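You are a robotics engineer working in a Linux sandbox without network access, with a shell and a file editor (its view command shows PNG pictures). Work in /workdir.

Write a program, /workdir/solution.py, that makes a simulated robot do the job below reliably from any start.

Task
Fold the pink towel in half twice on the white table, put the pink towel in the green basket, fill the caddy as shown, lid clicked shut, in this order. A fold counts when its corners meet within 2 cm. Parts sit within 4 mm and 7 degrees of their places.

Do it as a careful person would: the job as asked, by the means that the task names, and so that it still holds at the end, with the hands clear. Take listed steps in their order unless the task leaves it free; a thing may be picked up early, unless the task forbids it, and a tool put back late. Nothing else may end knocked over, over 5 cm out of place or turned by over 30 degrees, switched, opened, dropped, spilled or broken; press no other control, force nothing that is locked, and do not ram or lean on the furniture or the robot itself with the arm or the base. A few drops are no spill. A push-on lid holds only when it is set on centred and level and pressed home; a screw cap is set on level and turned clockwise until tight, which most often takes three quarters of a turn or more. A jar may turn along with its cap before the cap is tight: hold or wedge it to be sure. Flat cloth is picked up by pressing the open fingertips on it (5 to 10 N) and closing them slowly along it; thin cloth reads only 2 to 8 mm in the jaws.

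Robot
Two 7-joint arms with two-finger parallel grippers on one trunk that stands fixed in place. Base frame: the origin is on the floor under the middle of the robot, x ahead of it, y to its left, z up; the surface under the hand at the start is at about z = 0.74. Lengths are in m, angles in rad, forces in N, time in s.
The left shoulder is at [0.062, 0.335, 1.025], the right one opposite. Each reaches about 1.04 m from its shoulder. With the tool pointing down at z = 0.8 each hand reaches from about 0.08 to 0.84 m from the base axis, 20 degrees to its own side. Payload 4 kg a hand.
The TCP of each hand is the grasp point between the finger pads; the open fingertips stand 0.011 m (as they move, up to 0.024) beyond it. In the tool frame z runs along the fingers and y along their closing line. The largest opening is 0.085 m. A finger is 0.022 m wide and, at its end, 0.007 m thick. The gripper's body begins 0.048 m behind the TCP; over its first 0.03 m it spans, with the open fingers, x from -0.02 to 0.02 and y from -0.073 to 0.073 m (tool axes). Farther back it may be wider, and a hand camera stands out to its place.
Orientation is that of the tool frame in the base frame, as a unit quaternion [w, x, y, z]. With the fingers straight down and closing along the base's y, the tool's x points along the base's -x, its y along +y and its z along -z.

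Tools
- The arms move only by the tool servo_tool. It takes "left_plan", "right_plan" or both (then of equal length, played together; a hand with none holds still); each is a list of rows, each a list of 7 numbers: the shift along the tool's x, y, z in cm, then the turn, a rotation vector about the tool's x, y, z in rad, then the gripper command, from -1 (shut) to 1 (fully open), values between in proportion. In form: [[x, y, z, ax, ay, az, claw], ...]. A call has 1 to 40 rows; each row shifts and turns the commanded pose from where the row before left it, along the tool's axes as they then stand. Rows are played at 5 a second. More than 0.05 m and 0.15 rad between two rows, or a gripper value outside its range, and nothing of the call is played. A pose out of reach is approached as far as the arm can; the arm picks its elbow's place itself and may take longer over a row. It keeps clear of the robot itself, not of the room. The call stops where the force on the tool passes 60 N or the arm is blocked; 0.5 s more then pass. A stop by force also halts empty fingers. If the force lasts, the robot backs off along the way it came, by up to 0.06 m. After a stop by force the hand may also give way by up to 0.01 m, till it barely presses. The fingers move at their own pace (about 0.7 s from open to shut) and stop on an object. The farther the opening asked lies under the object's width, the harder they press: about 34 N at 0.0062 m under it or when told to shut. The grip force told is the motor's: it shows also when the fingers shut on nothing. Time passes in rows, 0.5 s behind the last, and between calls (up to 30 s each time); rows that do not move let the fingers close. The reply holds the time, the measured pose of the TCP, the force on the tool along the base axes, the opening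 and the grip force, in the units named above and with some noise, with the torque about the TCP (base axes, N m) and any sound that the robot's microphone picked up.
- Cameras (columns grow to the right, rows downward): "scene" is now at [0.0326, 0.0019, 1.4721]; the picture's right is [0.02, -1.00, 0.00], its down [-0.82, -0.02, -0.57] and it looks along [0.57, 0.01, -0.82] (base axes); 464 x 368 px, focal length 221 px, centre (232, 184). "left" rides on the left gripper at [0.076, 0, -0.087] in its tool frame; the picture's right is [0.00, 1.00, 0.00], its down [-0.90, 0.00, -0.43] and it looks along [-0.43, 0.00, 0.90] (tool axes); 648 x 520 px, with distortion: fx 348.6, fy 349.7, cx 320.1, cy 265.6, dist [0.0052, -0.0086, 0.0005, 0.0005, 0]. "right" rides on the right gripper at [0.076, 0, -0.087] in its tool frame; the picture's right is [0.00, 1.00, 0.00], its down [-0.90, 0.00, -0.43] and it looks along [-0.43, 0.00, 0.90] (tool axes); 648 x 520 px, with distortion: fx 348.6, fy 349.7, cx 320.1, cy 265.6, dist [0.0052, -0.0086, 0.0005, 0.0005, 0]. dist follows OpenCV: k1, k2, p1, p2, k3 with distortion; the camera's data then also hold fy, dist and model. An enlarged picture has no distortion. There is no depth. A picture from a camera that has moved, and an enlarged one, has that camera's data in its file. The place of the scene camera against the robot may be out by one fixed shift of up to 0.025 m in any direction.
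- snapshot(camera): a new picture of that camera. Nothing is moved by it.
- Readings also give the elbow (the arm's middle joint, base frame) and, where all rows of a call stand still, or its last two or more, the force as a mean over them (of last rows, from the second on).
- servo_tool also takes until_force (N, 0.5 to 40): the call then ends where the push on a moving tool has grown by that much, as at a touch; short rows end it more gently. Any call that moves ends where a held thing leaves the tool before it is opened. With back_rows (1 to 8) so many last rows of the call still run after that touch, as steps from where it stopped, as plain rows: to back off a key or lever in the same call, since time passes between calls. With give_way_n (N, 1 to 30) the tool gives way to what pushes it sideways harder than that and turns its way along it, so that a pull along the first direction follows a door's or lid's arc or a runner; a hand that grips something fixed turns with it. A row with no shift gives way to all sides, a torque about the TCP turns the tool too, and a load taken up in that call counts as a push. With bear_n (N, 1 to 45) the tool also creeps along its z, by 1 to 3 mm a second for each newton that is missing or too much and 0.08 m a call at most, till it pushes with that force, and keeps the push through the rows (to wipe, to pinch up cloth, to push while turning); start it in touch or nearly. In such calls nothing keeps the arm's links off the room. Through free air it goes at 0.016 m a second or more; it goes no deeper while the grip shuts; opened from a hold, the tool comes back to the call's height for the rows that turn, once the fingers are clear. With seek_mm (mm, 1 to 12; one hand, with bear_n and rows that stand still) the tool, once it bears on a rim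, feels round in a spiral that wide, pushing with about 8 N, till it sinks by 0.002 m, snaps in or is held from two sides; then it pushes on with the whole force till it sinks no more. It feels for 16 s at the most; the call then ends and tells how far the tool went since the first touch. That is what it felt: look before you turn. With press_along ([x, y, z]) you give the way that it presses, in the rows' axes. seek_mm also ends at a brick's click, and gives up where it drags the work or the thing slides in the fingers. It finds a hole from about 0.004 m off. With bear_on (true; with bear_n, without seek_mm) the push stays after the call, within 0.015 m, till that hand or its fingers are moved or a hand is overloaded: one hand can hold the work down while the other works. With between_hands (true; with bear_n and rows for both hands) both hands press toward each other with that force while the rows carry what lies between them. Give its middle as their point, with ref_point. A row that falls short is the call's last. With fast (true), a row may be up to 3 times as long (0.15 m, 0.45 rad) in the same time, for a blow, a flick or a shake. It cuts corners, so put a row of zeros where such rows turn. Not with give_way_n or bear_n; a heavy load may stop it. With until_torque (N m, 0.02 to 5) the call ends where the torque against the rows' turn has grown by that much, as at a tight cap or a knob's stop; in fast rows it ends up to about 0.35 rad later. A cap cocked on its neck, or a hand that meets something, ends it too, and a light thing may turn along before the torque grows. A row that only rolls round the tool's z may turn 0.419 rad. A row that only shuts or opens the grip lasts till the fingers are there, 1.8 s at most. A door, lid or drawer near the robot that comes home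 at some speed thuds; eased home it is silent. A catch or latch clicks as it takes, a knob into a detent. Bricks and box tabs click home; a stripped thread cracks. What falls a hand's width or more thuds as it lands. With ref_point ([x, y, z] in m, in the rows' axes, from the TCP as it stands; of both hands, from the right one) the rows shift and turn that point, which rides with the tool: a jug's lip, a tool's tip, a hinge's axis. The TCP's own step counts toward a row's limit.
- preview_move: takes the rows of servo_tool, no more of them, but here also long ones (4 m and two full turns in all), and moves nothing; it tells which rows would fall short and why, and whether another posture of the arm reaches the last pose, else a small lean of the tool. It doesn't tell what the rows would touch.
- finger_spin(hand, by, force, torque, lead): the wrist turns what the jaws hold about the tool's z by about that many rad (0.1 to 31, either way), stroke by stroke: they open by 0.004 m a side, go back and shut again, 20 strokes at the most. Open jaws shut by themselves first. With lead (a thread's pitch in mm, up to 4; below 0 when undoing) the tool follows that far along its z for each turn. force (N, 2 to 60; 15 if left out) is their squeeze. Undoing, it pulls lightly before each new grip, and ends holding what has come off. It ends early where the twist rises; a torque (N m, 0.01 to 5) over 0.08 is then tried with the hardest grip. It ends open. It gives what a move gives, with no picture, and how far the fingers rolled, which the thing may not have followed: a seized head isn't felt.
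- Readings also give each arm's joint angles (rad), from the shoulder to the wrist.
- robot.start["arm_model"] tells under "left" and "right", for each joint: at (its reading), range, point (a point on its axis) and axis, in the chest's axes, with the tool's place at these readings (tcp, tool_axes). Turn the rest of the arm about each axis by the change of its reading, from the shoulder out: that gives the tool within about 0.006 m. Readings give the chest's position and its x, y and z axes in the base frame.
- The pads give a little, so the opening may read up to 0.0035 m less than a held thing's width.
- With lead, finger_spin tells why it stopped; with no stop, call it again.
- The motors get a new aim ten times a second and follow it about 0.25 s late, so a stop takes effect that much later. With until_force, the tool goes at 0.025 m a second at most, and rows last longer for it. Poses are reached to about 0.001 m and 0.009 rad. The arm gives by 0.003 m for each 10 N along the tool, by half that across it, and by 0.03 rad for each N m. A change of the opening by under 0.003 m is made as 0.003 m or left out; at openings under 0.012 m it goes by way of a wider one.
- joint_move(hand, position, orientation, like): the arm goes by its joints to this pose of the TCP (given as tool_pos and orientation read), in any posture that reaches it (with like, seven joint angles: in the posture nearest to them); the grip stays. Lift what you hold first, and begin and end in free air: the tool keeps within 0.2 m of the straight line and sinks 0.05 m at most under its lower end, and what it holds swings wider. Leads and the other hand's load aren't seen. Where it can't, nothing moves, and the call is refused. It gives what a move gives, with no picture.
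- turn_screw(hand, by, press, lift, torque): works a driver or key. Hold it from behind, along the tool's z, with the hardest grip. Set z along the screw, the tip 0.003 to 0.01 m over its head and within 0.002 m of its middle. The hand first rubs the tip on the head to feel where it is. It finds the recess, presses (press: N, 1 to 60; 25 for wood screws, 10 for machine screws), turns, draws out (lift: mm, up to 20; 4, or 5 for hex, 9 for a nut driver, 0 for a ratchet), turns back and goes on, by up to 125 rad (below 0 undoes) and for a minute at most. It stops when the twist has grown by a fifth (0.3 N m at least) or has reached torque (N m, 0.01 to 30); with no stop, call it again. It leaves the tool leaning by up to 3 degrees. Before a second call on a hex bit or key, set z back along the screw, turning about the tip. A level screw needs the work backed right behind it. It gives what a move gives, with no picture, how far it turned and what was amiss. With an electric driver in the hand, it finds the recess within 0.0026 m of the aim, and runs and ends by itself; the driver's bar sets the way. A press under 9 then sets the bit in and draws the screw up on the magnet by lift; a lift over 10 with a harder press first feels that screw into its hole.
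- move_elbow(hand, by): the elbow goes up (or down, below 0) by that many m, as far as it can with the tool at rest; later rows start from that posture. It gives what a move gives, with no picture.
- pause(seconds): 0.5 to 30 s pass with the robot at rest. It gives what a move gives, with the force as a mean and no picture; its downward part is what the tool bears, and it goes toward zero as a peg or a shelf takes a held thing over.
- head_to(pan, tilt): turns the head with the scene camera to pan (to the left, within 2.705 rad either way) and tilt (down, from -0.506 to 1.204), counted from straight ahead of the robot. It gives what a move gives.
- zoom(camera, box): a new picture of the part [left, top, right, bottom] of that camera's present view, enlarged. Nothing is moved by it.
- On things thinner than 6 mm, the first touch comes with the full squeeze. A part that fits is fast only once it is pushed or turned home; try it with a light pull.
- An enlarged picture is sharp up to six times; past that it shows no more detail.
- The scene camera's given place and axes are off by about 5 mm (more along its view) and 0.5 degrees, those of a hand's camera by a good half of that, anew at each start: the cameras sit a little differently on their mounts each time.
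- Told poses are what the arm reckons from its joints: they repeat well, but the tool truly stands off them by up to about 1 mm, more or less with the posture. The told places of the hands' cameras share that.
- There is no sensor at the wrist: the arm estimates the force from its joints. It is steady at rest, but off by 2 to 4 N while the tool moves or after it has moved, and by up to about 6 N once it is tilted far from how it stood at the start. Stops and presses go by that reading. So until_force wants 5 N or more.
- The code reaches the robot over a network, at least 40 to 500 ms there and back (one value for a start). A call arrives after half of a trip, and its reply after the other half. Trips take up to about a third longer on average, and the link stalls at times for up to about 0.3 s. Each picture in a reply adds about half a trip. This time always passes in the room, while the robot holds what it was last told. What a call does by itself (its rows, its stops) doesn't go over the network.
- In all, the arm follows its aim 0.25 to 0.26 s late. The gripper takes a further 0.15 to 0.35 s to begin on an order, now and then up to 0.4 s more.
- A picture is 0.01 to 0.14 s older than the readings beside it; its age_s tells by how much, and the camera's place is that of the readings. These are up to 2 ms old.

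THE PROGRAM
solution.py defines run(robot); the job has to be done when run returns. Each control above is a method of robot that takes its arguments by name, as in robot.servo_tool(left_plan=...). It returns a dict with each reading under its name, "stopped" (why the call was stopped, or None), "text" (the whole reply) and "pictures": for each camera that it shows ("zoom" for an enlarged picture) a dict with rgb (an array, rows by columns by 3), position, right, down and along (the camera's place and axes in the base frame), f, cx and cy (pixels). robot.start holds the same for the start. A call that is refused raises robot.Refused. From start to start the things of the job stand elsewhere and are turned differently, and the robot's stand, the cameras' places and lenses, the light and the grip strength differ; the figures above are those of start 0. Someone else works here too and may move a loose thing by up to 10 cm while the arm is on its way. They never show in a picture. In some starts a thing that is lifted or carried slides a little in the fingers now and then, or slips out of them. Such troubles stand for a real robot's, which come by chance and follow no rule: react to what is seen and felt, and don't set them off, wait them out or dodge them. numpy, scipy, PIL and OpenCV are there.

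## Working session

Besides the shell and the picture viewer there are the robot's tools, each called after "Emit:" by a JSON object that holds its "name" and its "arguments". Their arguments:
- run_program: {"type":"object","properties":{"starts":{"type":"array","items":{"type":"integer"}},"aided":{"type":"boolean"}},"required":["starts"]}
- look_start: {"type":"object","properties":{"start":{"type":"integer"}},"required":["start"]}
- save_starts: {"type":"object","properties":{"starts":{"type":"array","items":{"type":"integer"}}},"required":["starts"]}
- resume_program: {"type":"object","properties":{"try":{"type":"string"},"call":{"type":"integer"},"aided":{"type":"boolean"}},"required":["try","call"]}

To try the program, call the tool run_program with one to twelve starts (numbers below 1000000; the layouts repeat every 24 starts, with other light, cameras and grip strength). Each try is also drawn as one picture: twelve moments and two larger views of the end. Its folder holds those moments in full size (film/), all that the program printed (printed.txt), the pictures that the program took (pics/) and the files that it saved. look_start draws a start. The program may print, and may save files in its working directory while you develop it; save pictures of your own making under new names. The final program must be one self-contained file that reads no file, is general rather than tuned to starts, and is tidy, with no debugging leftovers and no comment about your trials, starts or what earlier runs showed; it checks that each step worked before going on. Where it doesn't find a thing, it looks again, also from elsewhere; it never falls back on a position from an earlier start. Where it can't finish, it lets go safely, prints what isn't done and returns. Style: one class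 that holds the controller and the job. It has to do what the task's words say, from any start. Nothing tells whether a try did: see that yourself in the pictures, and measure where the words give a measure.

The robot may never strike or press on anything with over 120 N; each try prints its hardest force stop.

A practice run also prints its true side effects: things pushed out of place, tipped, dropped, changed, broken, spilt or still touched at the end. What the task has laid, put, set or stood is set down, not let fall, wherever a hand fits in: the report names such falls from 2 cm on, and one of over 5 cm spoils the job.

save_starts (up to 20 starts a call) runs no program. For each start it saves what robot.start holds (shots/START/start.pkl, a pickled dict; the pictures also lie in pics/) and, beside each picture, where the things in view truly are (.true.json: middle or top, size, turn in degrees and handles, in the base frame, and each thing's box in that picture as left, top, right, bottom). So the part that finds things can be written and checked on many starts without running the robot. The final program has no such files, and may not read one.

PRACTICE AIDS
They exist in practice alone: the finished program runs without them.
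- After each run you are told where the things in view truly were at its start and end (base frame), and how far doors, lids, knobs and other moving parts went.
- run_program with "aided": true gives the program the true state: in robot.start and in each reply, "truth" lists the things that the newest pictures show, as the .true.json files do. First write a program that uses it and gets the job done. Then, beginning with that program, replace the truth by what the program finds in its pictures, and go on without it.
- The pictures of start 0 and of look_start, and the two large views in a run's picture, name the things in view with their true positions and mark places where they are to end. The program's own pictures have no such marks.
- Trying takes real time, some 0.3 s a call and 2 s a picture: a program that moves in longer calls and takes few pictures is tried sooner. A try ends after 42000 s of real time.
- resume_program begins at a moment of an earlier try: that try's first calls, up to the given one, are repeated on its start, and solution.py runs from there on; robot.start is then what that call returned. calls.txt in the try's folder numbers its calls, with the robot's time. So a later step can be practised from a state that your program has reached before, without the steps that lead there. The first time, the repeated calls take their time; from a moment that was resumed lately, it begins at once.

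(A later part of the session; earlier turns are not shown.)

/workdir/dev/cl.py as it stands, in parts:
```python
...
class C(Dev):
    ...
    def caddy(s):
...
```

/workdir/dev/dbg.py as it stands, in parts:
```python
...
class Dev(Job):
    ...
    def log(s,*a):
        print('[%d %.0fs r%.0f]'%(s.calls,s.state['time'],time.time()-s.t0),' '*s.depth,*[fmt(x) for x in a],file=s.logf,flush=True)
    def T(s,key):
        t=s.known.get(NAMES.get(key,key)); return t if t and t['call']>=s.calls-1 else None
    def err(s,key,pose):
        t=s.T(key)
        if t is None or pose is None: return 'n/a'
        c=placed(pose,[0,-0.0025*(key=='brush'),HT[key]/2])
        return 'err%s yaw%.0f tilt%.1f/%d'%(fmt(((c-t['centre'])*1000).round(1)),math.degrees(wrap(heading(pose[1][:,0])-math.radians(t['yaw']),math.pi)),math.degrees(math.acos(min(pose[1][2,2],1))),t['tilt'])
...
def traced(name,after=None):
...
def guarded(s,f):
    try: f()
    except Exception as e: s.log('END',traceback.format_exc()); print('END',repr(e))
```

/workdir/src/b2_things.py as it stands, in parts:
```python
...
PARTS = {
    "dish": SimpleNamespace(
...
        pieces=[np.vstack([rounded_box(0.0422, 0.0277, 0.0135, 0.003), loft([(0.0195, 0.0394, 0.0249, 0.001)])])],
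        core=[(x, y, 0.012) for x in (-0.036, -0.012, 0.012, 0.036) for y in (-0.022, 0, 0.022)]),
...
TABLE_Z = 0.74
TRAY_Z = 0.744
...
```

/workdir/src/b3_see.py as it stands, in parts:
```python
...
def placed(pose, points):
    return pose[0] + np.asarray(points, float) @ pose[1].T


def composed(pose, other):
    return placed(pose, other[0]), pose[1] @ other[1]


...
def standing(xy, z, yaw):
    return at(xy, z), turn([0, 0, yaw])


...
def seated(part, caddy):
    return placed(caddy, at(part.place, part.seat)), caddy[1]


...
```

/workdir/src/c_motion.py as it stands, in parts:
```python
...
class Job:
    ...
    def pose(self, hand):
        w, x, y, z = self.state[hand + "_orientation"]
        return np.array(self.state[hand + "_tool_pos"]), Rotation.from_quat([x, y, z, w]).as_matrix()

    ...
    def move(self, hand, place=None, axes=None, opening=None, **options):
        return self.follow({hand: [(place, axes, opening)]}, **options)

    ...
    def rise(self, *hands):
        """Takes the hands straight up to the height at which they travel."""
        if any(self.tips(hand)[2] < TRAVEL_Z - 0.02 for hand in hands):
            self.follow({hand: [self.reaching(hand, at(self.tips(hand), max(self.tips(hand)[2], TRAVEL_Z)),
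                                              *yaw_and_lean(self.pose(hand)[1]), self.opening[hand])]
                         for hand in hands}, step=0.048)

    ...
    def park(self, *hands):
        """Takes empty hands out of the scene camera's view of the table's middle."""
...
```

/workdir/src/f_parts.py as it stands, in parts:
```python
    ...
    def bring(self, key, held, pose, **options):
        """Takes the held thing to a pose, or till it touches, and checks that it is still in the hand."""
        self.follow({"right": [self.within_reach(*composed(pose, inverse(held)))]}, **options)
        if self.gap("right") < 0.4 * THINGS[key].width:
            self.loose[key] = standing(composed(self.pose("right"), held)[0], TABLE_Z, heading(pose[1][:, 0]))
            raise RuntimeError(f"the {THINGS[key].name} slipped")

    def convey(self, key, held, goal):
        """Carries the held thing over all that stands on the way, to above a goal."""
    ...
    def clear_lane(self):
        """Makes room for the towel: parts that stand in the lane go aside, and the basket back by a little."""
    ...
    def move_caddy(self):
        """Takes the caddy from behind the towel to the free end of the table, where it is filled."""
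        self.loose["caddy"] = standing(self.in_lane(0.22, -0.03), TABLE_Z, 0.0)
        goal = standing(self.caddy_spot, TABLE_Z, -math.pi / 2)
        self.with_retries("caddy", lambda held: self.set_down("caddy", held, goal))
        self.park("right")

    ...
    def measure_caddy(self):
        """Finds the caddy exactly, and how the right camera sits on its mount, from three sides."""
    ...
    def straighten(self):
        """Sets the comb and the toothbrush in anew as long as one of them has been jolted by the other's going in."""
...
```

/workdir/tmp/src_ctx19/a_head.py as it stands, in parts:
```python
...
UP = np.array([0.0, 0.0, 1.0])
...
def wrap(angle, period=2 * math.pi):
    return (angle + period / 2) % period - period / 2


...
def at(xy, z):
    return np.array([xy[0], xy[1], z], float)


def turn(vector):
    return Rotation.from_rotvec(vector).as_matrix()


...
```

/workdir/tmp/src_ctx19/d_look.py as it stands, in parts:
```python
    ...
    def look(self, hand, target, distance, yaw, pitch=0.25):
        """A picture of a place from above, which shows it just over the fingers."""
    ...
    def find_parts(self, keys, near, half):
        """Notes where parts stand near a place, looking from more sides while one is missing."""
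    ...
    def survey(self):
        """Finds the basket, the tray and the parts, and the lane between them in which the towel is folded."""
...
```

```bash
cd /workdir && cat dev/dbg.py dev/tw.py dev/h1.py; cat src/a_head.py src/b2_things.py
```

```text
import os, time, pickle, sys, traceback
LAYOUTS=np.array([[0.473, 0.22, 0.521, -0.319], [0.479, 0.34, 0.529, -0.356], [0.424, 0.423, 0.453, -0.273], [0.515, 0.506, 0.549, -0.132], [0.473, 0.264, 0.532, -0.273], [0.392, 0.378, 0.427, -0.282], [0.507, 0.388, 0.559, -0.274], [0.416, 0.31, 0.47, -0.32], [0.522, 0.251, 0.573, -0.357], [0.505, 0.333, 0.561, -0.355], [0.456, 0.418, 0.503, -0.248], [0.463, 0.36, 0.52, -0.316], [0.409, 0.326, 0.462, -0.325], [0.516, 0.428, 0.586, -0.244], [0.489, 0.419, 0.509, -0.261], [0.416, 0.336, 0.494, -0.355], [0.527, 0.295, 0.544, -0.336], [0.41, 0.602, 0.479, -0.041], [0.526, 0.603, 0.554, 0.016], [0.451, 0.39, 0.517, -0.307], [0.462, 0.342, 0.523, -0.31], [0.527, 0.315, 0.56, -0.353], [0.53, 0.296, 0.573, -0.362], [0.386, 0.478, 0.422, -0.144]])

NAMES={'dish':'blue soap dish','soap':'yellow soap','lid':'soap dish lid','mug':'red tooth mug','tube':'toothpaste tube','comb':'wooden comb','brush':'orange toothbrush','caddy':'wash caddy'}
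HT={'dish':.0195,'soap':.027,'lid':.023,'mug':.088,'tube':.124,'comb':.15,'brush':.178,'caddy':.036}
def fmt(v):
    if isinstance(v,SimpleNamespace): return '<'+' '.join(k+'='+fmt(x) for k,x in vars(v).items() if k in('tip','angle','flaw','inward','space','neighbour'))+'>'
    if isinstance(v,dict): return '{'+' '.join('%s:%s'%(k,fmt(x)) for k,x in list(v.items())[:4])+'}' if 'rgb' not in v else 'pic'
    if isinstance(v,(list,tuple)): return '('+' '.join(fmt(x) for x in v[:5])+')'
    if isinstance(v,np.ndarray): return '['+' '.join('%.4g'%round(x,4) for x in v.ravel())+']' if v.size<=6 else 'A'
    if isinstance(v,float): return '%.4g'%v
    return 'f' if callable(v) else str(v)
class Dev(Job):
    def __init__(s,robot):
        s.t0=time.time(); s.calls=0; s.logf=open('log.txt','w'); s.depth=0; s.known={}; s.state=dict(robot.start)
        if 'scene' not in robot.start.get('pictures',{}): robot.start['pictures']=robot.snapshot(camera='scene')['pictures']; s.calls=1
        super().__init__(robot); s.note(robot.start)
        for h in HANDS:
            if s.state[h+'_opening']<0.083: s.opening[h]=0. if s.state[h+'_gripper_force']>3 else s.state[h+'_opening']
        try:
            v=[*s.known['green basket']['centre'][:2],*s.known['grey toiletries tray']['centre'][:2]]; s.layout=int(np.argmin(np.linalg.norm(LAYOUTS-v,axis=1)))
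        except KeyError: s.layout=-1
    def note(s,r):
        for t in r.get('truth') or []:
            if 'centre' in t: s.known[t['name']]={**t,'call':s.calls}
    def log(s,*a):
        print('[%d %.0fs r%.0f]'%(s.calls,s.state['time'],time.time()-s.t0),' '*s.depth,*[fmt(x) for x in a],file=s.logf,flush=True)
    def T(s,key):
        t=s.known.get(NAMES.get(key,key)); return t if t and t['call']>=s.calls-1 else None
    def err(s,key,pose):
        t=s.T(key)
        if t is None or pose is None: return 'n/a'
        c=placed(pose,[0,-0.0025*(key=='brush'),HT[key]/2])
        return 'err%s yaw%.0f tilt%.1f/%d'%(fmt(((c-t['centre'])*1000).round(1)),math.degrees(wrap(heading(pose[1][:,0])-math.radians(t['yaw']),math.pi)),math.degrees(math.acos(min(pose[1][2,2],1))),t['tilt'])
    def call(s,name,**k):
        s.calls+=1; r=super().call(name,**k); s.note(r)
        if name in ('snapshot','zoom'):
            f=sys._getframe(1)
            while f.f_code.co_name in('picture','look','overview','wrapped','<listcomp>','<dictcomp>','see_towel'): f=f.f_back
            p=r['pictures']['zoom' if name=='zoom' else k['camera']]; os.makedirs('my',exist_ok=True); n='my/%03d_%s'%(s.calls,f.f_code.co_name)
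            cv2.imwrite(n+'.png',p['rgb'][:,:,::-1]); pickle.dump(({a:v for a,v in p.items() if a!='rgb'},r.get('truth'),{h:s.pose(h) for h in HANDS},k['camera']),open(n+'.pkl','wb'))
            t=s.T('pink towel')
            if t and not s.filled and s.caddy is None and t['call']==s.calls: s.log('TOWEL',' '.join(fmt(np.array(c)) for c in t['own_corners']),'open',t.get('lies_open'),'top',t.get('top_z'),'SPREAD',max(math.dist(a[:2],b[:2]) for a in t['own_corners'] for b in t['own_corners']))
        else:
            with open('moves.pkl','ab') as f: pickle.dump((s.calls,name,k,None,{a:b for a,b in r.items() if a not in ('pictures','truth')}),f)
        extra=[l for l in r['text'].split('\n') if not l.startswith(('left_','right_','chest','head','time','taken','left joints allow','right joints allow','stops so far','hardest press')) and 'cx and cy' not in l]
        if extra: s.log('>',name,' | '.join(e[:110] for e in extra))
        return r
    def snap(s,tag=None):
        if s.lane is not None: s.overview(s.lane.middle,0.3)
def traced(name,after=None):
    f=getattr(Job,name)
    def wrapped(s,*a,**k):
        if not after: s.log(name,*[x for x in a if not isinstance(x,tuple)])
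        s.depth+=1
        try: r=f(s,*a,**k)
        except Exception as e: s.depth-=1; s.log('!!',name,repr(e)); raise
        s.depth-=1
        if after: s.log(name,*after(s,r,*a,**k))
        return r
    setattr(Dev,name,wrapped)
for n in 'fold turn_round survey clear_lane set_aside move_caddy pick insert press_lid fill lift_towel opposite_corner lift_by hang_anew spread_out hang_and_lay put_in_basket slide_basket hands_free let_go'.split(): traced(n)
traced('find_basket',lambda s,r,*a:(s.basket,s.T('green basket') and s.T('green basket')['centre']))
traced('mark_lane',lambda s,r:(s.lane.left,s.lane.right,s.lane.front,s.lane.middle))
traced('find_parts',lambda s,r,*a:('missing',r,'; '.join(k+' '+s.err(k,p) for k,p in s.loose.items())))
traced('seen',lambda s,r,key,*a:(key,s.err(key,r)))
traced('best_grip',lambda s,r,key:(key,r))
traced('close_in',lambda s,r,key,a:(key,a,'->',r,s.tips('right')))
traced('still_there',lambda s,r,key,p,b:(key,r,s.err(key,p)))
traced('measure_caddy',lambda s,r:(s.err('caddy',s.caddy),s.mount['right']*1000))
traced('in_hand',lambda s,r,key,h:(key,'held',r[0][0],'same' if r[0] is h else '','gap',s.gap('right'),s.err(key,composed(s.pose('right'),r[0])),'| caddy',s.err('caddy',s.caddy),'| foot',composed(s.pose('right'),r[0])[0][2]-TABLE_Z))
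traced('check_seat',lambda s,r,key,b:(key,s.err(key,seated(PARTS[key],s.caddy))))
traced('take_corners',lambda s,r,c,*a,**k:('gaps',[s.gap(h) for h in c],'bite',[s.bite[h] for h in c],'shift',s.scene_shift))
traced('seen_anew',lambda s,r,h,c,z:(h,c.tip,'->',r))
traced('gather',lambda s,r,hands,w:([s.gap(h) for h in hands],[s.tips(h) for h in hands]))
traced('carry',lambda s,r,w,*a:([s.gap(h) for h in w[0]],[s.tips(h) for h in w[0]]))
traced('near_corners',lambda s,r,*a:(r,))
traced('trail',lambda s,r,l:(l,'true',np.sort(np.linalg.norm(np.array(s.known['pink towel']['own_corners'])-s.tips('left'),axis=1)).round(3)))
traced('upper_corner',lambda s,r:(r,))
traced('rectangle',lambda s,r,*a:(list(r),'sides',np.linalg.norm(r-np.roll(r,1,0),axis=1)))
traced('check_corners',lambda s,r,*a:(r,))
def guarded(s,f):
    try: f()
    except Exception as e: s.log('END',traceback.format_exc()); print('END',repr(e))
def K(s): return np.array(s.known['pink towel']['own_corners'])
def name_corners(s):
    c=K(s); o=np.argsort(-c[:,1]); l=sorted(o[:2],key=lambda i:c[i,2]); pair={0:1,1:0,2:3,3:2}
    s.ids=[l[0],l[1],pair[l[1]],pair[l[0]]]
def spread(c): return max(math.dist(a[:2],b[:2]) for a in c for b in c)
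def report(s,tag):
    c=K(s)[s.ids]
    if tag=='fold1': s.log('##',tag,'D-A',((c[1]-c[0])*1000).round(),'C-B',((c[2]-c[3])*1000).round(),'AB %.0f'%(1000*math.dist(c[0],c[3])))
    else: s.log('##',tag,'A',c[0],'D C B',*[((x-c[0])*1000).round() for x in c[1:]],'spread %.0f'%(1000*spread(c)))
    return c
RUN=int(os.getcwd().split('/')[-1].split('_')[0]) if os.getcwd().split('/')[-1][:3].isdigit() else 0
def state9(s):
    s.lane=SimpleNamespace(left=.2035,right=-.205,front=.395,middle=np.array([.545,.0335])); s.basket=(np.array([.505,.336]),np.array([.218,.247]),.07); s.scene_shift=np.array([.003,.006])
def framed(s,tag,inward):
    c=K(s)[s.ids]; R=turn([0,0,-inward])[:2,:2]
    s.log('##',tag,'A',c[0],'(in,left) D C B',*[(np.append(R@(x-c[0])[:2],x[2]-c[0][2])*1000).round() for x in c[1:]],'spread %.0f'%(1000*spread(c)))
def state0(s):
    s.lane=SimpleNamespace(left=.1814,right=-.1678,front=.3682,middle=np.array([.5182,-.0052])); s.basket=(np.array([.4766,.3131]),np.array([.2167,.2461]),-.083); s.scene_shift=np.array([-0.021,0.002])
    s.bite={h:0.016 for h in HANDS}
def peek(s,target,yaw,elev,dist,lean=0.0):
    """camera on the side yaw of the target"""
    axes=tool_axes(yaw,-lean*way(yaw)); cam=target+dist*at(math.cos(elev)*way(yaw),math.sin(elev))
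    tips=cam-axes@(CAMERA_PLACE-[0,0,fingertip(FULL_OPENING)])
    w=s.reaching('left',tips,yaw,-lean*way(yaw),FULL_OPENING)
    if s.tips('left')[2]<0.95 and abs(wrap(yaw_and_lean(s.pose('left')[1])[0]-yaw))<1.2: s.move('left',*w)
    else: s.swing('left',*w); s.move('left',*w)
    place,axes=s.pose('left'); d=(target-place)@axes-CAMERA_PLACE; z=d@[-0.43,0,0.9]
    u,v=320+349*d[1]/z,265+349*(d@[-0.9,0,-0.43])/z; u,v=np.clip(u,120,528),np.clip(v,96,424)
    s.call('zoom',camera='left',box=[float(u-120),float(v-96),float(u+120),float(v+96)])
def rect_err(s,r,tag):
    c=K(s); s.log('##',tag,'seen-true',*[((min(r,key=lambda p:math.dist(p,x[:2]))-x[:2])*1000).round() for x in c[s.ids]],'sides',(np.linalg.norm(r-np.roll(r,1,0),axis=1)*1000).round())
def name_flat(s):
    c=K(s); o=np.argsort(c[:,0]); l=max(o[:2],key=lambda i:c[i,1]); s.ids=[l,3-l,3-(l^1),l^1]   # A near left (inner), D far left (outer), C far right (outer), B near right
    s.log('## flat',*c[s.ids])
def state21(s):
    s.lane=SimpleNamespace(left=.1797,right=-.23,front=.4163,middle=np.array([.5663,-.0203])); s.basket=(np.array([.525,.3171]),np.array([.2175,.2466]),.1419); s.scene_shift=np.array([-0.0141,0.0079])
    s.bite={h:0.016 for h in HANDS}
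def stacked(s,tag,yaw):
    """offsets in the stack's frame (x toward the open edge, y toward the second crease)"""
    c=K(s)[s.ids]; R=turn([0,0,-yaw])[:2,:2]; v=[np.append(R@(x-c[0])[:2],x[2]-c[0][2])*1000 for x in c]
    s.log('##',tag,'yaw %.0f'%math.degrees(yaw),'A',c[0],'D C B',*[x.round() for x in v[1:]],'C-B',(v[2]-v[3])[:2].round(),'spread %.0f'%(1000*spread(c)))
def watch_folds(s,peeks=True):
    rect,fold,check=s.rectangle,s.fold,s.check_corners
    def rect2(middle,shape):
        r=None
        try: r=rect(middle,shape)
        finally:
            if shape is OPEN: name_flat(s)
            elif shape is HALVED: report(s,'fold1')
            else: stacked(s,'fold2',0.33 if r is None else heading(r[2]-r[1]))
        rect_err(s,r,'rect'); return r
    def check2(c,limit):
        try: c=check(c,limit)
        finally:
            if c.tip[1]>s.lane.left: stacked(s,'basket',heading(c.inward)-0.75*math.pi)
        if peeks:
            out=heading(-c.inward); t=at(c.tip+0.008*c.inward,0.755)
            peek(s,t,-math.pi/2,1.55,0.2)
            for yaw,elev,dist in ((out,0.85,0.2),): peek(s,t,yaw,elev,dist,0.25)
        return c
    s.rectangle=rect2; s.check_corners=check2
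def pairs(s,tag,snap=True):
    if snap: s.snap()
    c=K(s)[s.ids]; A,D,C,B=c; d=lambda p,q:'%s=%.0f'%(fmt(((p-q)*1000).round()),1000*math.dist(p[:2],q[:2]))
    s.log('##',tag,'gap',s.gap('left'),'A',((A-s.tips('left'))*1000).round(),'A-D',d(A,D),'B-C',d(B,C),'B-A',d(B,A),'C-D',d(C,D),'spread %.0f'%(1000*spread(c)))
def reach(s,tag):
    s.snap(); c=K(s)[s.ids]; p=s.tips('left')-0.025*s.pose('left')[1][:,2]; r=np.linalg.norm(c-p,axis=1)*1000
    s.log('##',tag,'gap',s.gap('left'),'ADCB',*[(x*1000).round() for x in c-s.tips('left')],'A-D %.0f B-C %.0f C-D %.0f'%(r[0]-r[1],r[3]-r[2],r[2]-r[1]))
def top_view(s,yaw=-math.pi/2):
    s.look('left',at(K(s)[:,:2].mean(0)*0.5+0.5*np.array(s.known['pink towel']['centre'][:2]),0.755),0.26,yaw)
FILL={1,5,8,13,19,20}
def run(robot):
    s=Dev(robot); s.log('layout',s.layout)
    def fill():
        s.survey(); s.clear_lane(); s.park('left'); s.move_caddy(); s.measure_caddy(); s.find_parts(PARTS, s.tray[0][:2], (0.2, 0.26))
        for key in PARTS: s.fill(key)
        s.look('right',s.caddy[0]+0.05*UP,0.35,0.0)
        for key in PARTS: s.log('FINAL',key,s.err(key,seated(PARTS[key],s.caddy)))
    def towel():
        n=[0]; again=s.hang_anew
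        def limited(**k):
            n[0]+=1
            if n[0]>2: raise SystemError('enough')
            return again(**k)
        s.hang_anew=limited
        s.survey(); slid=s.clear_lane(); s.put_in_basket(s.fold_towel())
        if slid>0.03: s.slide_basket(-slid)
        s.find_basket(s.basket[0])
    guarded(s,fill if s.layout in FILL else towel)
"""Folds the pink towel twice, puts it into the green basket and fills the wash caddy."""
import itertools
import math
import re
from types import SimpleNamespace

import cv2
import numpy as np
from scipy import ndimage, optimize
from scipy.spatial.transform import Rotation

HANDS = ("left", "right")
OTHER = {"left": "right", "right": "left"}
SIDE = {"left": 1.0, "right": -1.0}
UP = np.array([0.0, 0.0, 1.0])

# The robot.
FULL_OPENING = 0.085
WRIST_TO_TCP = 0.3095
UPPER_ARM = 0.4208
FOREARM = 0.3143
WRIST_SPAN = (0.25, 0.715)
EASY_SPAN = 0.3
WRIST_BEND = 1.98
WRIST_ROLL = 2.85
CAMERA_PLACE = np.array([0.076, 0.0, -0.087])
TRAVEL_Z = 0.99


def unit(v):
    v = np.asarray(v, float)
    return v / max(np.linalg.norm(v), 1e-12)


def wrap(angle, period=2 * math.pi):
    return (angle + period / 2) % period - period / 2


def heading(v):
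    return math.atan2(v[1], v[0])


def way(angle):
    return np.array([math.cos(angle), math.sin(angle)])


def across(v):
    return np.array([-v[1], v[0]])


def at(xy, z):
    return np.array([xy[0], xy[1], z], float)


def turn(vector):
    return Rotation.from_rotvec(vector).as_matrix()


def turn_vector(matrix):
    return Rotation.from_matrix(matrix).as_rotvec()


def tool_axes(yaw, lean=(0.0, 0.0)):
    """A downward tool whose camera stands out towards yaw; lean swings the fingers that way (rad)."""
    return turn([lean[1], -lean[0], 0]) @ turn([0, 0, yaw]) @ np.diag([1.0, -1.0, -1.0])


def yaw_and_lean(axes):
    lean = unit(axes[:2, 2]) * math.acos(np.clip(-axes[2, 2], -1, 1))
    return heading((turn([-lean[1], lean[0], 0]) @ axes)[:, 0]), lean


def claw(opening):
    return float(np.clip(2 * opening / FULL_OPENING - 1, -1, 1))


def loft(rings):
    """Points round a convex body, from rings of (height, half length, half width, corner radius)."""
    angles = np.radians([quarter + step for quarter in (0, 90, 180, 270) for step in (0, 15, 30, 45, 60, 75, 90)])
    signs = np.repeat([[1, 1], [-1, 1], [-1, -1], [1, -1]], 7, axis=0)
    return np.vstack([np.column_stack([signs * [x - r, y - r] + r * np.column_stack([np.cos(angles), np.sin(angles)]),
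                                       np.full(len(angles), z)]) for z, x, y, r in rings])


def rounded_box(x, y, height, r):
    edge = [(0, r), (0.3 * r, 0.3 * r), (r, 0)]
    return loft([(z, x - inset, y - inset, r - inset) for rise, inset in edge for z in (rise, height - rise)])


def skin(thing):
    """Points close together all round a thing."""
    return np.vstack([np.linspace(piece, np.roll(piece, -1, 0), 12).reshape(-1, 3) for piece in thing.pieces])


def toppled(part, radius, width):
    """A part that lies on its side, as a thing of its own; upright is the part's pose in that thing's frame."""
    upright = np.array([-0.055, 0, radius]), np.array([[0.0, 0, 1], [1, 0, 0], [0, 1, 0]])
    pieces = [piece @ upright[1].T + upright[0] for piece in (np.array(part.core), *part.pieces)]
    return SimpleNamespace(**{**vars(part), "core": pieces[0], "pieces": pieces[1:], "upright": upright, "turns": 1,
                              "sweep": 2 * math.pi, "grip": radius / 3, "width": width})


def caddy_edges():
    """The edges of the caddy's top: points, the way from the top over the edge, and whether a hole lies there."""
    found = []
    for middle, half, hole in (((0, 0), CADDY[:2] / 2, 0), (PARTS["dish"].place, (0.0435, 0.0292), 0),
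                               (PARTS["comb"].place, (0.0152, 0.0042), 1)):
        for side in (np.array([1, 0]), np.array([0, 1]), np.array([-1, 0]), np.array([0, -1])):
            length = abs(across(side) @ half) - 0.002
            for s in np.linspace(-length, length, int(length / (0.0015 if hole else 0.003)) + 1):
                found.append([*(middle + side * half + s * across(side)), CADDY[2], *(-side if hole else side), hole])
    for key, radius in (("mug", 0.0266), ("tube", 0.0162), ("brush", 0.0081)):
        for angle in np.linspace(0, 2 * math.pi, 14 + int(700 * radius), endpoint=False):
            found.append([*(PARTS[key].place + radius * way(angle)), CADDY[2], *-way(angle), 1])
    found = np.array(found)
    return found[:, :3], np.column_stack([found[:, 3:5], np.zeros(len(found))]), found[:, 5] > 0


# Colours: the range of hue (degrees) and of saturation.
COLOURS = {"blue": (205, 226, 0.50, 2), "light blue": (172, 217, 0.17, 0.52), "yellow": (38, 66, 0.24, 2),
           "red": (-8, 10, 0.38, 2), "green": (95, 175, 0.22, 2), "brown": (7, 30, 0.22, 0.66),
           "orange": (14, 46, 0.36, 2), "pink": (-42, -7, 0.2, 0.7), "mint": (92, 178, 0.125, 2)}

# The parts in the leaflet's order, each in its own frame with the origin under its foot. pieces: convex bodies;
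# core: points inside its coloured portion; cover: the share of its outline that has its colour; turns: the turns that
# leave it the same (0: all); sweep: the range of yaws in which it is looked for; place: where it goes in the caddy's
# frame; rim and seat: the heights over the table at which its foot goes in and comes to rest; grip: the height of the
# fingertips over its foot, and its width there; facing: the camera's heading against it; nestle: if it would keel over
# in its hole, the shift along the caddy's y and the turn about its x with which it is stood against the hole's side.
PARTS = {
    "dish": SimpleNamespace(
        name="soap dish", colour="blue", cover=1.0, turns=2, sweep=math.pi, place=np.array([-0.0717, 0.0]),
        rim=0.036, seat=0.030, grip=0.0085, width=0.056, facing=0.0, nestle=None,
        pieces=[np.vstack([rounded_box(0.0422, 0.0277, 0.0135, 0.003), loft([(0.0195, 0.0394, 0.0249, 0.001)])])],
        core=[(x, y, 0.012) for x in (-0.036, -0.012, 0.012, 0.036) for y in (-0.022, 0, 0.022)]),
    "soap": SimpleNamespace(
        name="soap", colour="yellow", cover=1.0, turns=2, sweep=math.pi, place=np.array([-0.0717, 0.0]),
        rim=0.0495, seat=0.034, grip=0.0165, width=0.04, facing=0.0, nestle=None,
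        pieces=[rounded_box(0.034, 0.02, 0.027, 0.006)],
        core=[(x, y, 0.018) for x in (-0.029, 0, 0.029) for y in (-0.016, 0, 0.016)]),
    "lid": SimpleNamespace(
        name="lid", colour="light blue", cover=1.0, turns=2, sweep=math.pi, place=np.array([-0.0717, 0.0]),
        rim=0.0495, seat=0.044, grip=0.005, width=0.056, facing=0.0, nestle=None,
        pieces=[rounded_box(0.0425, 0.028, 0.023, 0.0035)],
        core=[(x, y, 0.018) for x in (-0.037, -0.012, 0.012, 0.037) for y in (-0.023, 0, 0.023)]),
    "mug": SimpleNamespace(
        name="mug", colour="red", cover=1.0, turns=0, sweep=0.0, place=np.array([0.0092, 0.0]),
        rim=0.036, seat=0.006, grip=0.055, width=0.056, facing=0.0, nestle=None,
        pieces=[loft([(z, r, r, r) for z, r in ((0, 0.022), (0.003, 0.0245), (0.088, 0.0285))])],
        core=[(*(0.021 * way(k * math.pi / 3)), z) for k in range(6) for z in (0.012, 0.078)]),
    "tube": SimpleNamespace(
        name="toothpaste", colour="mint", cover=0.36, turns=2, sweep=math.pi, place=np.array([0.0642, 0.0]),
        rim=0.036, seat=0.006, grip=0.092, width=0.011, facing=0.0, nestle=None,
        pieces=[loft([(0, 0.0135, 0.0118, 0.011), (0.002, 0.015, 0.0132, 0.0125), (0.022, 0.015, 0.0132, 0.0125),
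                      (0.043, 0.016, 0.0122, 0.0122), (0.061, 0.0175, 0.0104, 0.0104), (0.124, 0.0225, 0.001, 0.001)])],
        core=[(*(0.011 * way(k * math.pi / 2)), z) for k in range(4) for z in (0.008, 0.052)]
        + [(x, 0, 0.121) for x in (-0.018, -0.006, 0.006, 0.018)]),
    "comb": SimpleNamespace(
        name="comb", colour="brown", cover=0.8, turns=1, sweep=math.pi, place=np.array([0.103, 0.020]),
        rim=0.036, seat=0.006, grip=0.117, width=0.006, facing=math.pi, nestle=(0.0015, -0.025),
        pieces=[rounded_box(0.014, 0.003, 0.15, 0.002)],
        core=[(x, 0, z) for x in (-0.01, 0, 0.01) for z in (0.045, 0.08, 0.11, 0.143)]),
    "brush": SimpleNamespace(
        name="toothbrush", colour="orange", cover=0.9, turns=1, sweep=0.0, place=np.array([0.1033, -0.018]),
        rim=0.036, seat=0.006, grip=0.146, width=0.011, facing=math.pi / 2, nestle=(-0.0032, -0.018),
        pieces=[loft([(z, r, r, r) for z, r in ((0, 0.004), (0.004, 0.0065), (0.092, 0.0065), (0.126, 0.0028))]),
                loft([(z, 0.0028, 0.0028, 0.0028) for z in (0.126, 0.151)]),
                rounded_box(0.0054, 0.0028, 0.027, 0.002) + [0, 0, 0.151]],
        core=[(0, 0, z) for z in (0.05, 0.065, 0.08, 0.095, 0.11, 0.13, 0.145)]),
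}
LYING = {"lying mug": toppled(PARTS["mug"], 0.026, 0.054), "lying tube": toppled(PARTS["tube"], 0.013, 0.034)}
THINGS = {**PARTS, **LYING, "caddy": SimpleNamespace(name="caddy", turns=2, grip=0.008, width=0.078, facing=0.0,
                                                     pieces=[rounded_box(0.124, 0.039, 0.036, 0.001)])}
TABLE_Z = 0.74
TRAY_Z = 0.744
TRAY = np.array([0.24, 0.30])
DISH_ON_TRAY = np.array([-0.054, -0.095])
RIM_Z = 0.78
CLOTH_Z = 0.744
TOWEL = np.array([0.338, 0.258])
CADDY = np.array([0.248, 0.078, 0.036])
CADDY_EDGES = caddy_edges()
MOST_LEAN = {"comb": 0.042, "brush": 0.033}

# Ways to take a corner of the towel: how far from its tip, with what opening and how leant the fingers come down,
# how deep and how hard, the height under which they have to get, how far they then ease off, the height at which its
# outline lies, and the range of the gap between the shut fingers.
ACROSS = {"depth": 0.738, "force": 14, "ceiling": 0.77, "ease": 0.0, "level": CLOTH_Z, "gaps": (0.0013, 0.03),
          "leans": {"left": 0.15, "right": 0.15}}
GRABS = {name: SimpleNamespace(**{**ACROSS, **values}) for name, values in {
    "first": {"bite": 0.02, "width": 0.045, "depth": 0.7405, "leans": {"left": 0.0}},
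    "top": {"bite": 0.04, "width": 0.036, "depth": 0.744, "force": 6, "ceiling": 0.82, "ease": 0.002,
            "gaps": (0.0013, 0.0062), "leans": {"left": 0.0}},
    "single": {"bite": 0.016, "width": 0.058},
    "one layer": {"bite": 0.0, "width": 0.045, "gaps": (0.002, 0.03)},
    "two layers": {"bite": 0.0, "width": 0.06, "gaps": (0.008, 0.03)},
    "stack": {"bite": 0.055, "width": 0.078, "ceiling": 0.79, "gaps": (0.013, 0.04), "leans": {"left": 0.0}}}.items()}
LANE_MARGINS = (0.042, 0.022)
LANE_DEPTH = 0.335
HELD_GAP = 0.0013
HANGING_LENGTH = 0.405

# The towel's shapes: the size along x and y; the height of the outline; by what share of its area, and how far inward
# and outward, it may miss a rectangle; how much its near half, which the fingers may have creased, counts.
OPEN = SimpleNamespace(size=TOWEL, level=CLOTH_Z, slack=0.16, play=(-0.014, 0.028), near_weight=0.05)
HALVED = SimpleNamespace(size=np.array([0.261, 0.175]), level=0.747, slack=0.12, play=(-0.014, 0.014), near_weight=1.0)
QUARTERED = SimpleNamespace(size=np.array([0.133, 0.175]), level=0.754, slack=0.18, play=(-0.018, 0.018), near_weight=1.0)

# The folds. aside: how far from the middle the hands pinch; lead: how far the pinch is shifted away from the robot,
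# since the lower half falls behind as it is laid down; hanging: how far the halves hang down; leans: how the fingers
# point ahead on the way down; end: where in the lane the crease comes to lie.
FIRST_FOLD = SimpleNamespace(aside=0.085, grab=GRABS["one layer"], lead=0.002, hanging=0.155,
                             leans=(1.55, 1.55, 1.55, 1.3, 0.9, 0.7), end=0.08)
SECOND_FOLD = SimpleNamespace(aside=0.06, grab=GRABS["two layers"], lead=0.001, hanging=0.115,
                              leans=(1.55, 1.55, 1.5, 1.3, 1.0, 0.8), end=0.12)
LAYING = (1.48, 1.12), (1.42, 0.97), (0.97, 0.77), (0.58, 0.45), (0.2, 0.13), (0, 0)
LAG_PER_LEAN = 0.0045
```

```bash
cd /workdir && cat > dev/h13.py <<'EOF'
for n in ('stand_up','straighten'): traced(n)
traced('stands_straight',lambda s,r,key:(key,r,s.T(key) and s.T(key)['tilt']))
traced('leaning',lambda s,r,key,p:(key,s.err(key,r)))
DROP={1:'tube',8:'mug',20:'tube'}
def run(robot):
    s=Dev(robot); s.log('layout',s.layout)
    def final():
        s.look('right',s.caddy[0]+0.05*UP,0.35,0.0); cad=s.known['wash caddy']; P=standing(cad['centre'],TABLE_Z,wrap(math.radians(cad['yaw'])+math.pi/2,math.pi)-math.pi/2)
        for key in s.filled: s.log('FINAL',key,s.err(key,seated(PARTS[key],P)))
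    insert=s.insert; todo=[DROP.get(s.layout)]
    def bad(key,held):
        if key not in todo: return insert(key,held)
        todo.clear()
        spot=placed(s.tray,[-0.05,-0.04,0])[:2] if s.layout!=20 else s.caddy_spot+[0.13,0.0]
        R=composed(s.pose('right'),held)[1]; jaws=s.pose('right')[1][:,1]
        goal=(at(spot,TRAY_Z+0.03),turn(jaws*(0.5 if key=='tube' else 0.9))@R)
        s.convey(key,held,(goal[0],R)); s.bring(key,held,goal); s.move('right',opening=0.085,rest=3); s.rise('right'); s.move('right',opening=0.0,rest=1)
        s.loose[key]=standing(spot,TABLE_Z,0); raise RuntimeError('dropped on purpose')
    s.insert=bad
    def fill():
        s.survey(); s.clear_lane(); s.park('left')
        s.move_caddy(); s.measure_caddy(); s.find_parts(PARTS, s.tray[0][:2], (0.2, 0.26))
        for key in PARTS: s.fill(key)
        s.straighten(); final()
    guarded(s,fill)
EOF
dev/build.sh dev/h13.py && python3 tmp/names.py; cat src/c_motion.py src/d_look.py
```

```text
undefined set()
unknown attrs set()
unused {'TAG', 'on_plane'} {'snap', 'work'}
def columns(points):
    """Points, thinned out, with those that lie under them."""
    points = np.unique(np.round(points / 0.002), axis=0) * 0.002
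    points = points[np.append(np.diff(points[:, :2], axis=0).any(1), True)]
    return np.vstack([points - drop * UP for drop in np.arange(0, points[:, 2].max() - TABLE_Z, 0.015)])


def room(place, axes, opening, points):
    """How far the gripper in a pose, with its camera and wrist, is from points."""
    x, y, z = ((points - place) @ axes).T
    inner, tip = opening / 2, fingertip(opening)
    tiers = [(-0.0115, 0.0115, inner + 0.0145, tip), (-0.014, 0.014, inner + 0.03, tip - 0.04),
             (-0.02, 0.02, inner + 0.04, -0.048), (-0.04, 0.1, 0.04, -0.07), (-0.07, 0.09, 0.05, -0.12)]
    return min(np.maximum.reduce([back - x, x - front, np.abs(y) - side, z - end]).min()
               for back, front, side, end in tiers)


class Job:
    """The controller of both arms and the job that they do. A step that didn't work raises RuntimeError."""

    def __init__(self, robot):
        self.robot = robot
        self.state = dict(robot.start)
        self.opening = {hand: FULL_OPENING for hand in HANDS}
        self.shoulder = {hand: np.array([0.06, 0.33 * SIDE[hand], self.state["chest position"][2]]) for hand in HANDS}
        self.mount = {hand: np.zeros(6) for hand in HANDS}
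        self.scene = self.view = prepared(robot.start["pictures"]["scene"])
        self.scene_shift, self.scene_errors = np.zeros(2), []
        self.basket = self.tray = self.caddy = self.lane = self.caddy_spot = self.stack = None
        self.loose, self.filled, self.heard = {}, [], ""
        self.facing = {hand: 0.0 for hand in HANDS}
        self.bite = {hand: 0.0 for hand in HANDS}

    # ------------------------------------------------------------------ motion

    def call(self, name, **arguments):
        reply = getattr(self.robot, name)(**arguments)
        self.state.update(reply)
        self.heard += str(reply.get("heard", ""))
        return reply

    def pose(self, hand):
        w, x, y, z = self.state[hand + "_orientation"]
        return np.array(self.state[hand + "_tool_pos"]), Rotation.from_quat([x, y, z, w]).as_matrix()

    def gap(self, hand):
        return self.state[hand + "_opening"]

    def tips(self, hand):
        return placed(self.pose(hand), [0, 0, fingertip(self.gap(hand))])

    def wrist(self, hand, place, axes):
        """Where the wrist lies from the shoulder in a pose."""
        return place - WRIST_TO_TCP * axes[:, 2] - self.shoulder[hand]

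    def posture(self, hand, place, axes):
        """The joint angles that come nearest to a pose with the elbow up, and how far it is out of reach."""
        wrist = self.wrist(hand, place, axes)
        span, outward = np.linalg.norm(wrist), unit(wrist[:2])
        bend = math.acos(np.clip((span ** 2 - UPPER_ARM ** 2 - FOREARM ** 2) / (2 * UPPER_ARM * FOREARM), -1, 1))
        lift = math.acos(wrist[2] / span) - math.atan2(FOREARM * math.sin(bend), UPPER_ARM + FOREARM * math.cos(bend))
        forearm = at(outward * math.sin(lift + bend), math.cos(lift + bend))
        yaw, lean = yaw_and_lean(axes)
        angles = [-SIDE[hand] * heading(wrist), lift, 0.0, bend, 0.0, math.pi - lift - bend - lean @ outward,
                  -SIDE[hand] * wrap(yaw - heading(wrist))]
        return angles, max(span - WRIST_SPAN[1], WRIST_SPAN[0] - span,
                           0.2 * (math.acos(forearm @ axes[:, 2]) - WRIST_BEND))

    def roll(self, hand, place, axes):
        """How far the last joint is from the middle of its range in a pose."""
        return -SIDE[hand] * self.posture(hand, place, axes)[0][6]

    def reaching(self, hand, tips, yaw, lean=(0.0, 0.0), opening=0.0, along=None):
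        """A waypoint with the fingertips at a place, leant no more than the arm needs to get there."""
        along = unit((tips - self.shoulder[hand])[:2]) if along is None else along
        options = []
        for extra in sorted(np.arange(-0.8, 0.81, 0.025), key=abs):
            axes = tool_axes(yaw, lean + extra * along)
            place = tips - fingertip(opening) * axes[:, 2]
            options.append((self.posture(hand, place, axes)[1], (place, axes, opening)))
            if options[-1][0] <= 0:
                break
        return min(options, key=lambda option: option[0])[1]

    def leg(self, hand, start, goal, roll):
        """Poses between two poses, as a function of 0..1, turning the way that the wrist allows.

        The lean turns along with the yaw where that changes it less, so that a held thing stays level.
        """
        (yaw0, lean0), (yaw1, lean1) = yaw_and_lean(start[1]), yaw_and_lean(goal[1])
        swing = wrap(yaw1 - yaw0)
        end_roll = roll + swing + wrap(self.roll(hand, *goal) - self.roll(hand, *start) - swing)
        if abs(end_roll) > math.pi and abs(swing) > 0.5:
            swing -= math.copysign(2 * math.pi, end_roll)
            end_roll = wrap(end_roll)
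        riding, change = min(((angle, lean1 @ turn([0, 0, angle])[:2, :2] - lean0) for angle in (0.0, swing)),
                             key=lambda option: np.linalg.norm(option[1]))

        def between(s):
            lean = turn([0, 0, s * riding])[:2, :2] @ (lean0 + s * change)
            return start[0] + s * (goal[0] - start[0]), tool_axes(yaw0 + s * swing, lean)

        return between, math.hypot(swing, np.linalg.norm(change)), end_roll

    def rows(self, paths, step):
        """Each hand's servo rows through its waypoints, the waypoint that each row is bound for, and the last places."""
        plans, bound = {hand: [] for hand in paths}, []
        now = {hand: (*self.pose(hand), self.opening[hand]) for hand in paths}
        roll = {hand: -SIDE[hand] * self.state[hand + "_joint angles"][6] for hand in paths}
        for number, waypoints in enumerate(zip(*paths.values())):
            legs, count = {}, 1
            for hand, waypoint in zip(paths, waypoints):
                goal = [old if new is None else new for old, new in zip(now[hand], waypoint)]
                between, angle, roll[hand] = self.leg(hand, now[hand][:2], goal[:2], roll[hand])
                count = max(count, math.ceil(np.linalg.norm(goal[0] - now[hand][0]) / step), math.ceil(angle / 0.14))
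                legs[hand] = between, now[hand][2], goal[2]
                now[hand] = goal
            bound += [number] * count
            for hand, (between, first, last) in legs.items():
                for i in range(count):
                    (place, axes), (next_place, next_axes) = between(i / count), between((i + 1) / count)
                    plans[hand].append([*(100 * axes.T @ (next_place - place)), *turn_vector(axes.T @ next_axes),
                                        claw(first + (last - first) * (i + 1) / count)])
        return plans, bound, {hand: goal[0] for hand, goal in now.items()}

    def follow(self, paths, step=0.04, rest=0, resumes=6, **options):
        """Leads the hands through their waypoints (place, axes, opening; None keeps a value); tells of a stop.

        A stop for a thing that left the tool doesn't count while the fingers still have something between them.
        """
        plans, bound, ends = self.rows(paths, step)
        for plan in plans.values():
            plan += [[0.0] * 6 + plan[-1][6:]] * rest
        for first in range(0, len(bound) + rest, 40):
            part = {hand: np.array(plan[first:first + 40]).tolist() for hand, plan in plans.items()}
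            reply = self.call("servo_tool", **{hand + "_plan": plan for hand, plan in part.items()}, **options)
            row = re.search(r"row (\d+)", reply["stopped"] or "")
            row = max(int(row[1]) - 1, 0) if row else -1
            for hand, plan in part.items():
                self.opening[hand] = (plan[min(row, len(plan) - 1)][6] + 1) / 2 * FULL_OPENING
            if reply["stopped"] or "out of reach" in reply["text"]:
                break
        if resumes and "left the tool" in (reply["stopped"] or "") and min(map(self.gap, paths)) > HELD_GAP:
            number = bound[min(first + max(row, 0), len(bound) - 1)]
            return self.follow({hand: path[number:] for hand, path in paths.items()}, step, rest, resumes - 1, **options)
        short = any(np.linalg.norm(self.pose(hand)[0] - ends[hand]) > 0.025 for hand in paths)
        if "left" in paths:
            self.tuck_elbow("left")
        return reply["stopped"] or ("a hand fell short" if short else None)

    def tuck_elbow(self, hand):
        """Brings an elbow that has wandered outward back up."""
        wrist = self.wrist(hand, *self.pose(hand))
        elbow = np.array(self.state[hand + "_elbow"]) - self.shoulder[hand]
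        if SIDE[hand] * elbow[:2] @ across(unit(wrist[:2])) > 0.04 and SIDE[hand] * elbow[1] > 0.01:
            self.call("move_elbow", hand=hand, by=0.05)

    def move(self, hand, place=None, axes=None, opening=None, **options):
        return self.follow({hand: [(place, axes, opening)]}, **options)

    def shift(self, hand, by, **options):
        return self.move(hand, self.pose(hand)[0] + by, **options)

    def rise(self, *hands):
        """Takes the hands straight up to the height at which they travel."""
        if any(self.tips(hand)[2] < TRAVEL_Z - 0.02 for hand in hands):
            self.follow({hand: [self.reaching(hand, at(self.tips(hand), max(self.tips(hand)[2], TRAVEL_Z)),
                                              *yaw_and_lean(self.pose(hand)[1]), self.opening[hand])]
                         for hand in hands}, step=0.048)

    def swing(self, hand, place, axes, opening=None):
        """Takes an empty hand up and by its joints over a pose, which also puts its elbow up."""
        self.rise(hand)
        tips = place + fingertip(self.opening[hand]) * axes[:, 2]
        place, axes, _ = self.reaching(hand, at(tips, max(tips[2], TRAVEL_Z)), *yaw_and_lean(axes), self.opening[hand])
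        x, y, z, w = Rotation.from_matrix(axes).as_quat()
        try:
            self.call("joint_move", hand=hand, position=place.tolist(), orientation=[float(v) for v in (w, x, y, z)],
                      like=[float(v) for v in self.posture(hand, place, axes)[0]])
        except self.robot.Refused:
            self.move(hand, place, axes)
        if opening is not None and abs(opening - self.opening[hand]) > 0.001:
            self.move(hand, opening=opening)

    def park(self, *hands):
        """Takes empty hands out of the scene camera's view of the table's middle."""
        self.rise(*hands)
        for hand in hands:
            aside = -0.33 if hand == "right" else 0.3 if self.basket is None else np.clip(self.basket[0][1], 0.25, 0.5)
            if np.linalg.norm(self.pose(hand)[0] - [0.38, aside, 1.08]) > 0.02:
                self.swing(hand, np.array([0.38, aside, 1.08]), tool_axes(0))

    # ------------------------------------------------------------------ looking

    def picture(self, hand):
        """A new picture of a hand's camera, in which the fingers count as hiding."""
        picture = prepared(remounted(self.call("snapshot", camera=hand)["pictures"][hand], self.mount[hand]))
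        return hidden(picture, [placed(self.pose(hand), body) for body in fingers(self.gap(hand))], 5)

    def look(self, hand, target, distance, yaw, pitch=0.25):
        """A picture of a place from above, which shows it just over the fingers."""
        axes = tool_axes(yaw, pitch * way(yaw))
        tips = target - axes @ (CAMERA_PLACE + distance * np.array([-0.3, 0, 0.954]) - [0, 0, fingertip(FULL_OPENING)])
        place, axes, opening = self.reaching(hand, tips, yaw, pitch * way(yaw), FULL_OPENING)
        self.swing(hand, place, axes, opening)
        if np.linalg.norm(place - self.pose(hand)[0]) > 0.01:
            self.move(hand, place, axes)
        return self.picture(hand)

    def turn_head(self, target):
        sight = at(target, TABLE_Z) - self.scene["position"]
        self.call("head_to", pan=heading(sight), tilt=min(math.atan2(-sight[2], np.linalg.norm(sight[:2])), 1.2))
        self.scene = prepared(self.call("snapshot", camera="scene")["pictures"]["scene"])

    def overview(self, middle, half):
        """An enlarged picture of the scene camera round a place on the table."""
        target = at(middle - self.scene_shift, TABLE_Z)
        size = np.array(self.scene["open"].shape[::-1])
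        reach = size * min(self.scene["f"] * half / np.linalg.norm(target - self.scene["position"]) / size[1], 0.5)
        centre = np.clip(project(self.scene, [target])[0], reach, size - reach)
        zoom = self.call("zoom", camera="scene", box=[*map(float, centre - reach), *map(float, centre + reach)])
        picture = prepared(zoom["pictures"]["zoom"])
        return {**picture, "position": picture["position"] + at(self.scene_shift, 0)}

    def sight(self, colour, middle, half, least):
        """About where the largest patch of a colour lies; the head turns further till it sees one, then a hand looks."""
        for aside in (0.0, 0.3, -0.3, None):
            if aside is None:
                picture = self.look("left" if middle[1] > 0.1 else "right", at(middle, TABLE_Z), 0.5, 0.0)
            else:
                self.turn_head(middle + [0, aside])
                picture = self.overview(middle, max(half))
            found = patches(picture, colour, middle, half, TABLE_Z + 0.02, 0.003)
            if found and area(found[0][0]) > least:
                return bounding_box(found[0][0])[0]
        raise RuntimeError(f"nothing {colour} is to be seen on the table")

    def find_basket(self, near):
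        """Notes the middle, size and yaw of the basket's rim."""
        for yaw in (0.0, -0.7, 0.7, 0.0):
            found = patches(self.look("left", at(near, RIM_Z), 0.4, yaw), "green", near, 0.3, RIM_Z, 0.002)
            if found:
                near, size, _ = self.basket = bounding_box(found[0][0])
                if size.min() > 0.19 and found[0][1].mean() > 0.8:
                    return
        raise RuntimeError("the green basket is not to be found")

    def find_parts(self, keys, near, half):
        """Notes where parts stand near a place, looking from more sides while one is missing."""
        pictures, missing = [], list(keys)
        for yaws in ((0.0, 1.2), (-1.2,), (0.6,)):
            pictures += [self.look("right", at(near, TRAY_Z + 0.03), 0.4, yaw) for yaw in yaws]
            for key in list(missing):
                pose, belief = find_part(PARTS[key], pictures, near, half)
                if belief > 0.25:
                    self.loose[key] = (pose[0], self.tray[1]) if self.tray and PARTS[key].nestle else pose
                    missing.remove(key)
            if not missing:
                break
        return missing

    def survey(self):
        """Finds the basket, the tray and the parts, and the lane between them in which the towel is folded."""
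        self.park(*HANDS)
        near = self.sight("green", np.array([0.5, 0.25]), (0.3, 0.6), 0.01)
        dish = self.sight("blue", near - [0.04, 0.6], (0.15, 0.4), 0.0012)
        self.find_basket(near)
        if "dish" in self.find_parts(PARTS, dish + [0.095, -0.02], (0.17, 0.24)):
            raise RuntimeError("the soap dish is not to be found")
        yaw = wrap(heading(self.loose["dish"][1][:, 0]) + math.pi / 2, math.pi) - math.pi / 2
        self.tray = standing(placed(standing(self.loose["dish"][0], 0, yaw), at(-DISH_ON_TRAY, 0)), TABLE_Z, yaw)
        self.mark_lane()
        self.caddy_spot = np.array([max(self.lane.front + 0.07, 0.41), self.tray[0][1] - 0.34])
        self.turn_head(self.lane.middle)

    def mark_lane(self):
        middle, size, yaw = self.basket
        rim = placed(standing(middle, 0, yaw), block((-size[0] / 2, size[0] / 2), [-size[1] / 2], [0]))
        edge = placed(self.tray, block([-TRAY[0] / 2], (-TRAY[1] / 2, TRAY[1] / 6), [0]))
        left, right = rim[:, 1].min(), edge[:, 1].max()
        front = max(middle[0] - size[0] / 2, 0.29)
        self.lane = SimpleNamespace(left=left, right=right, front=front,
                                    middle=np.array([front + 0.15, max(left - 0.2, (left + right) / 2 - 0.012)]))
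```

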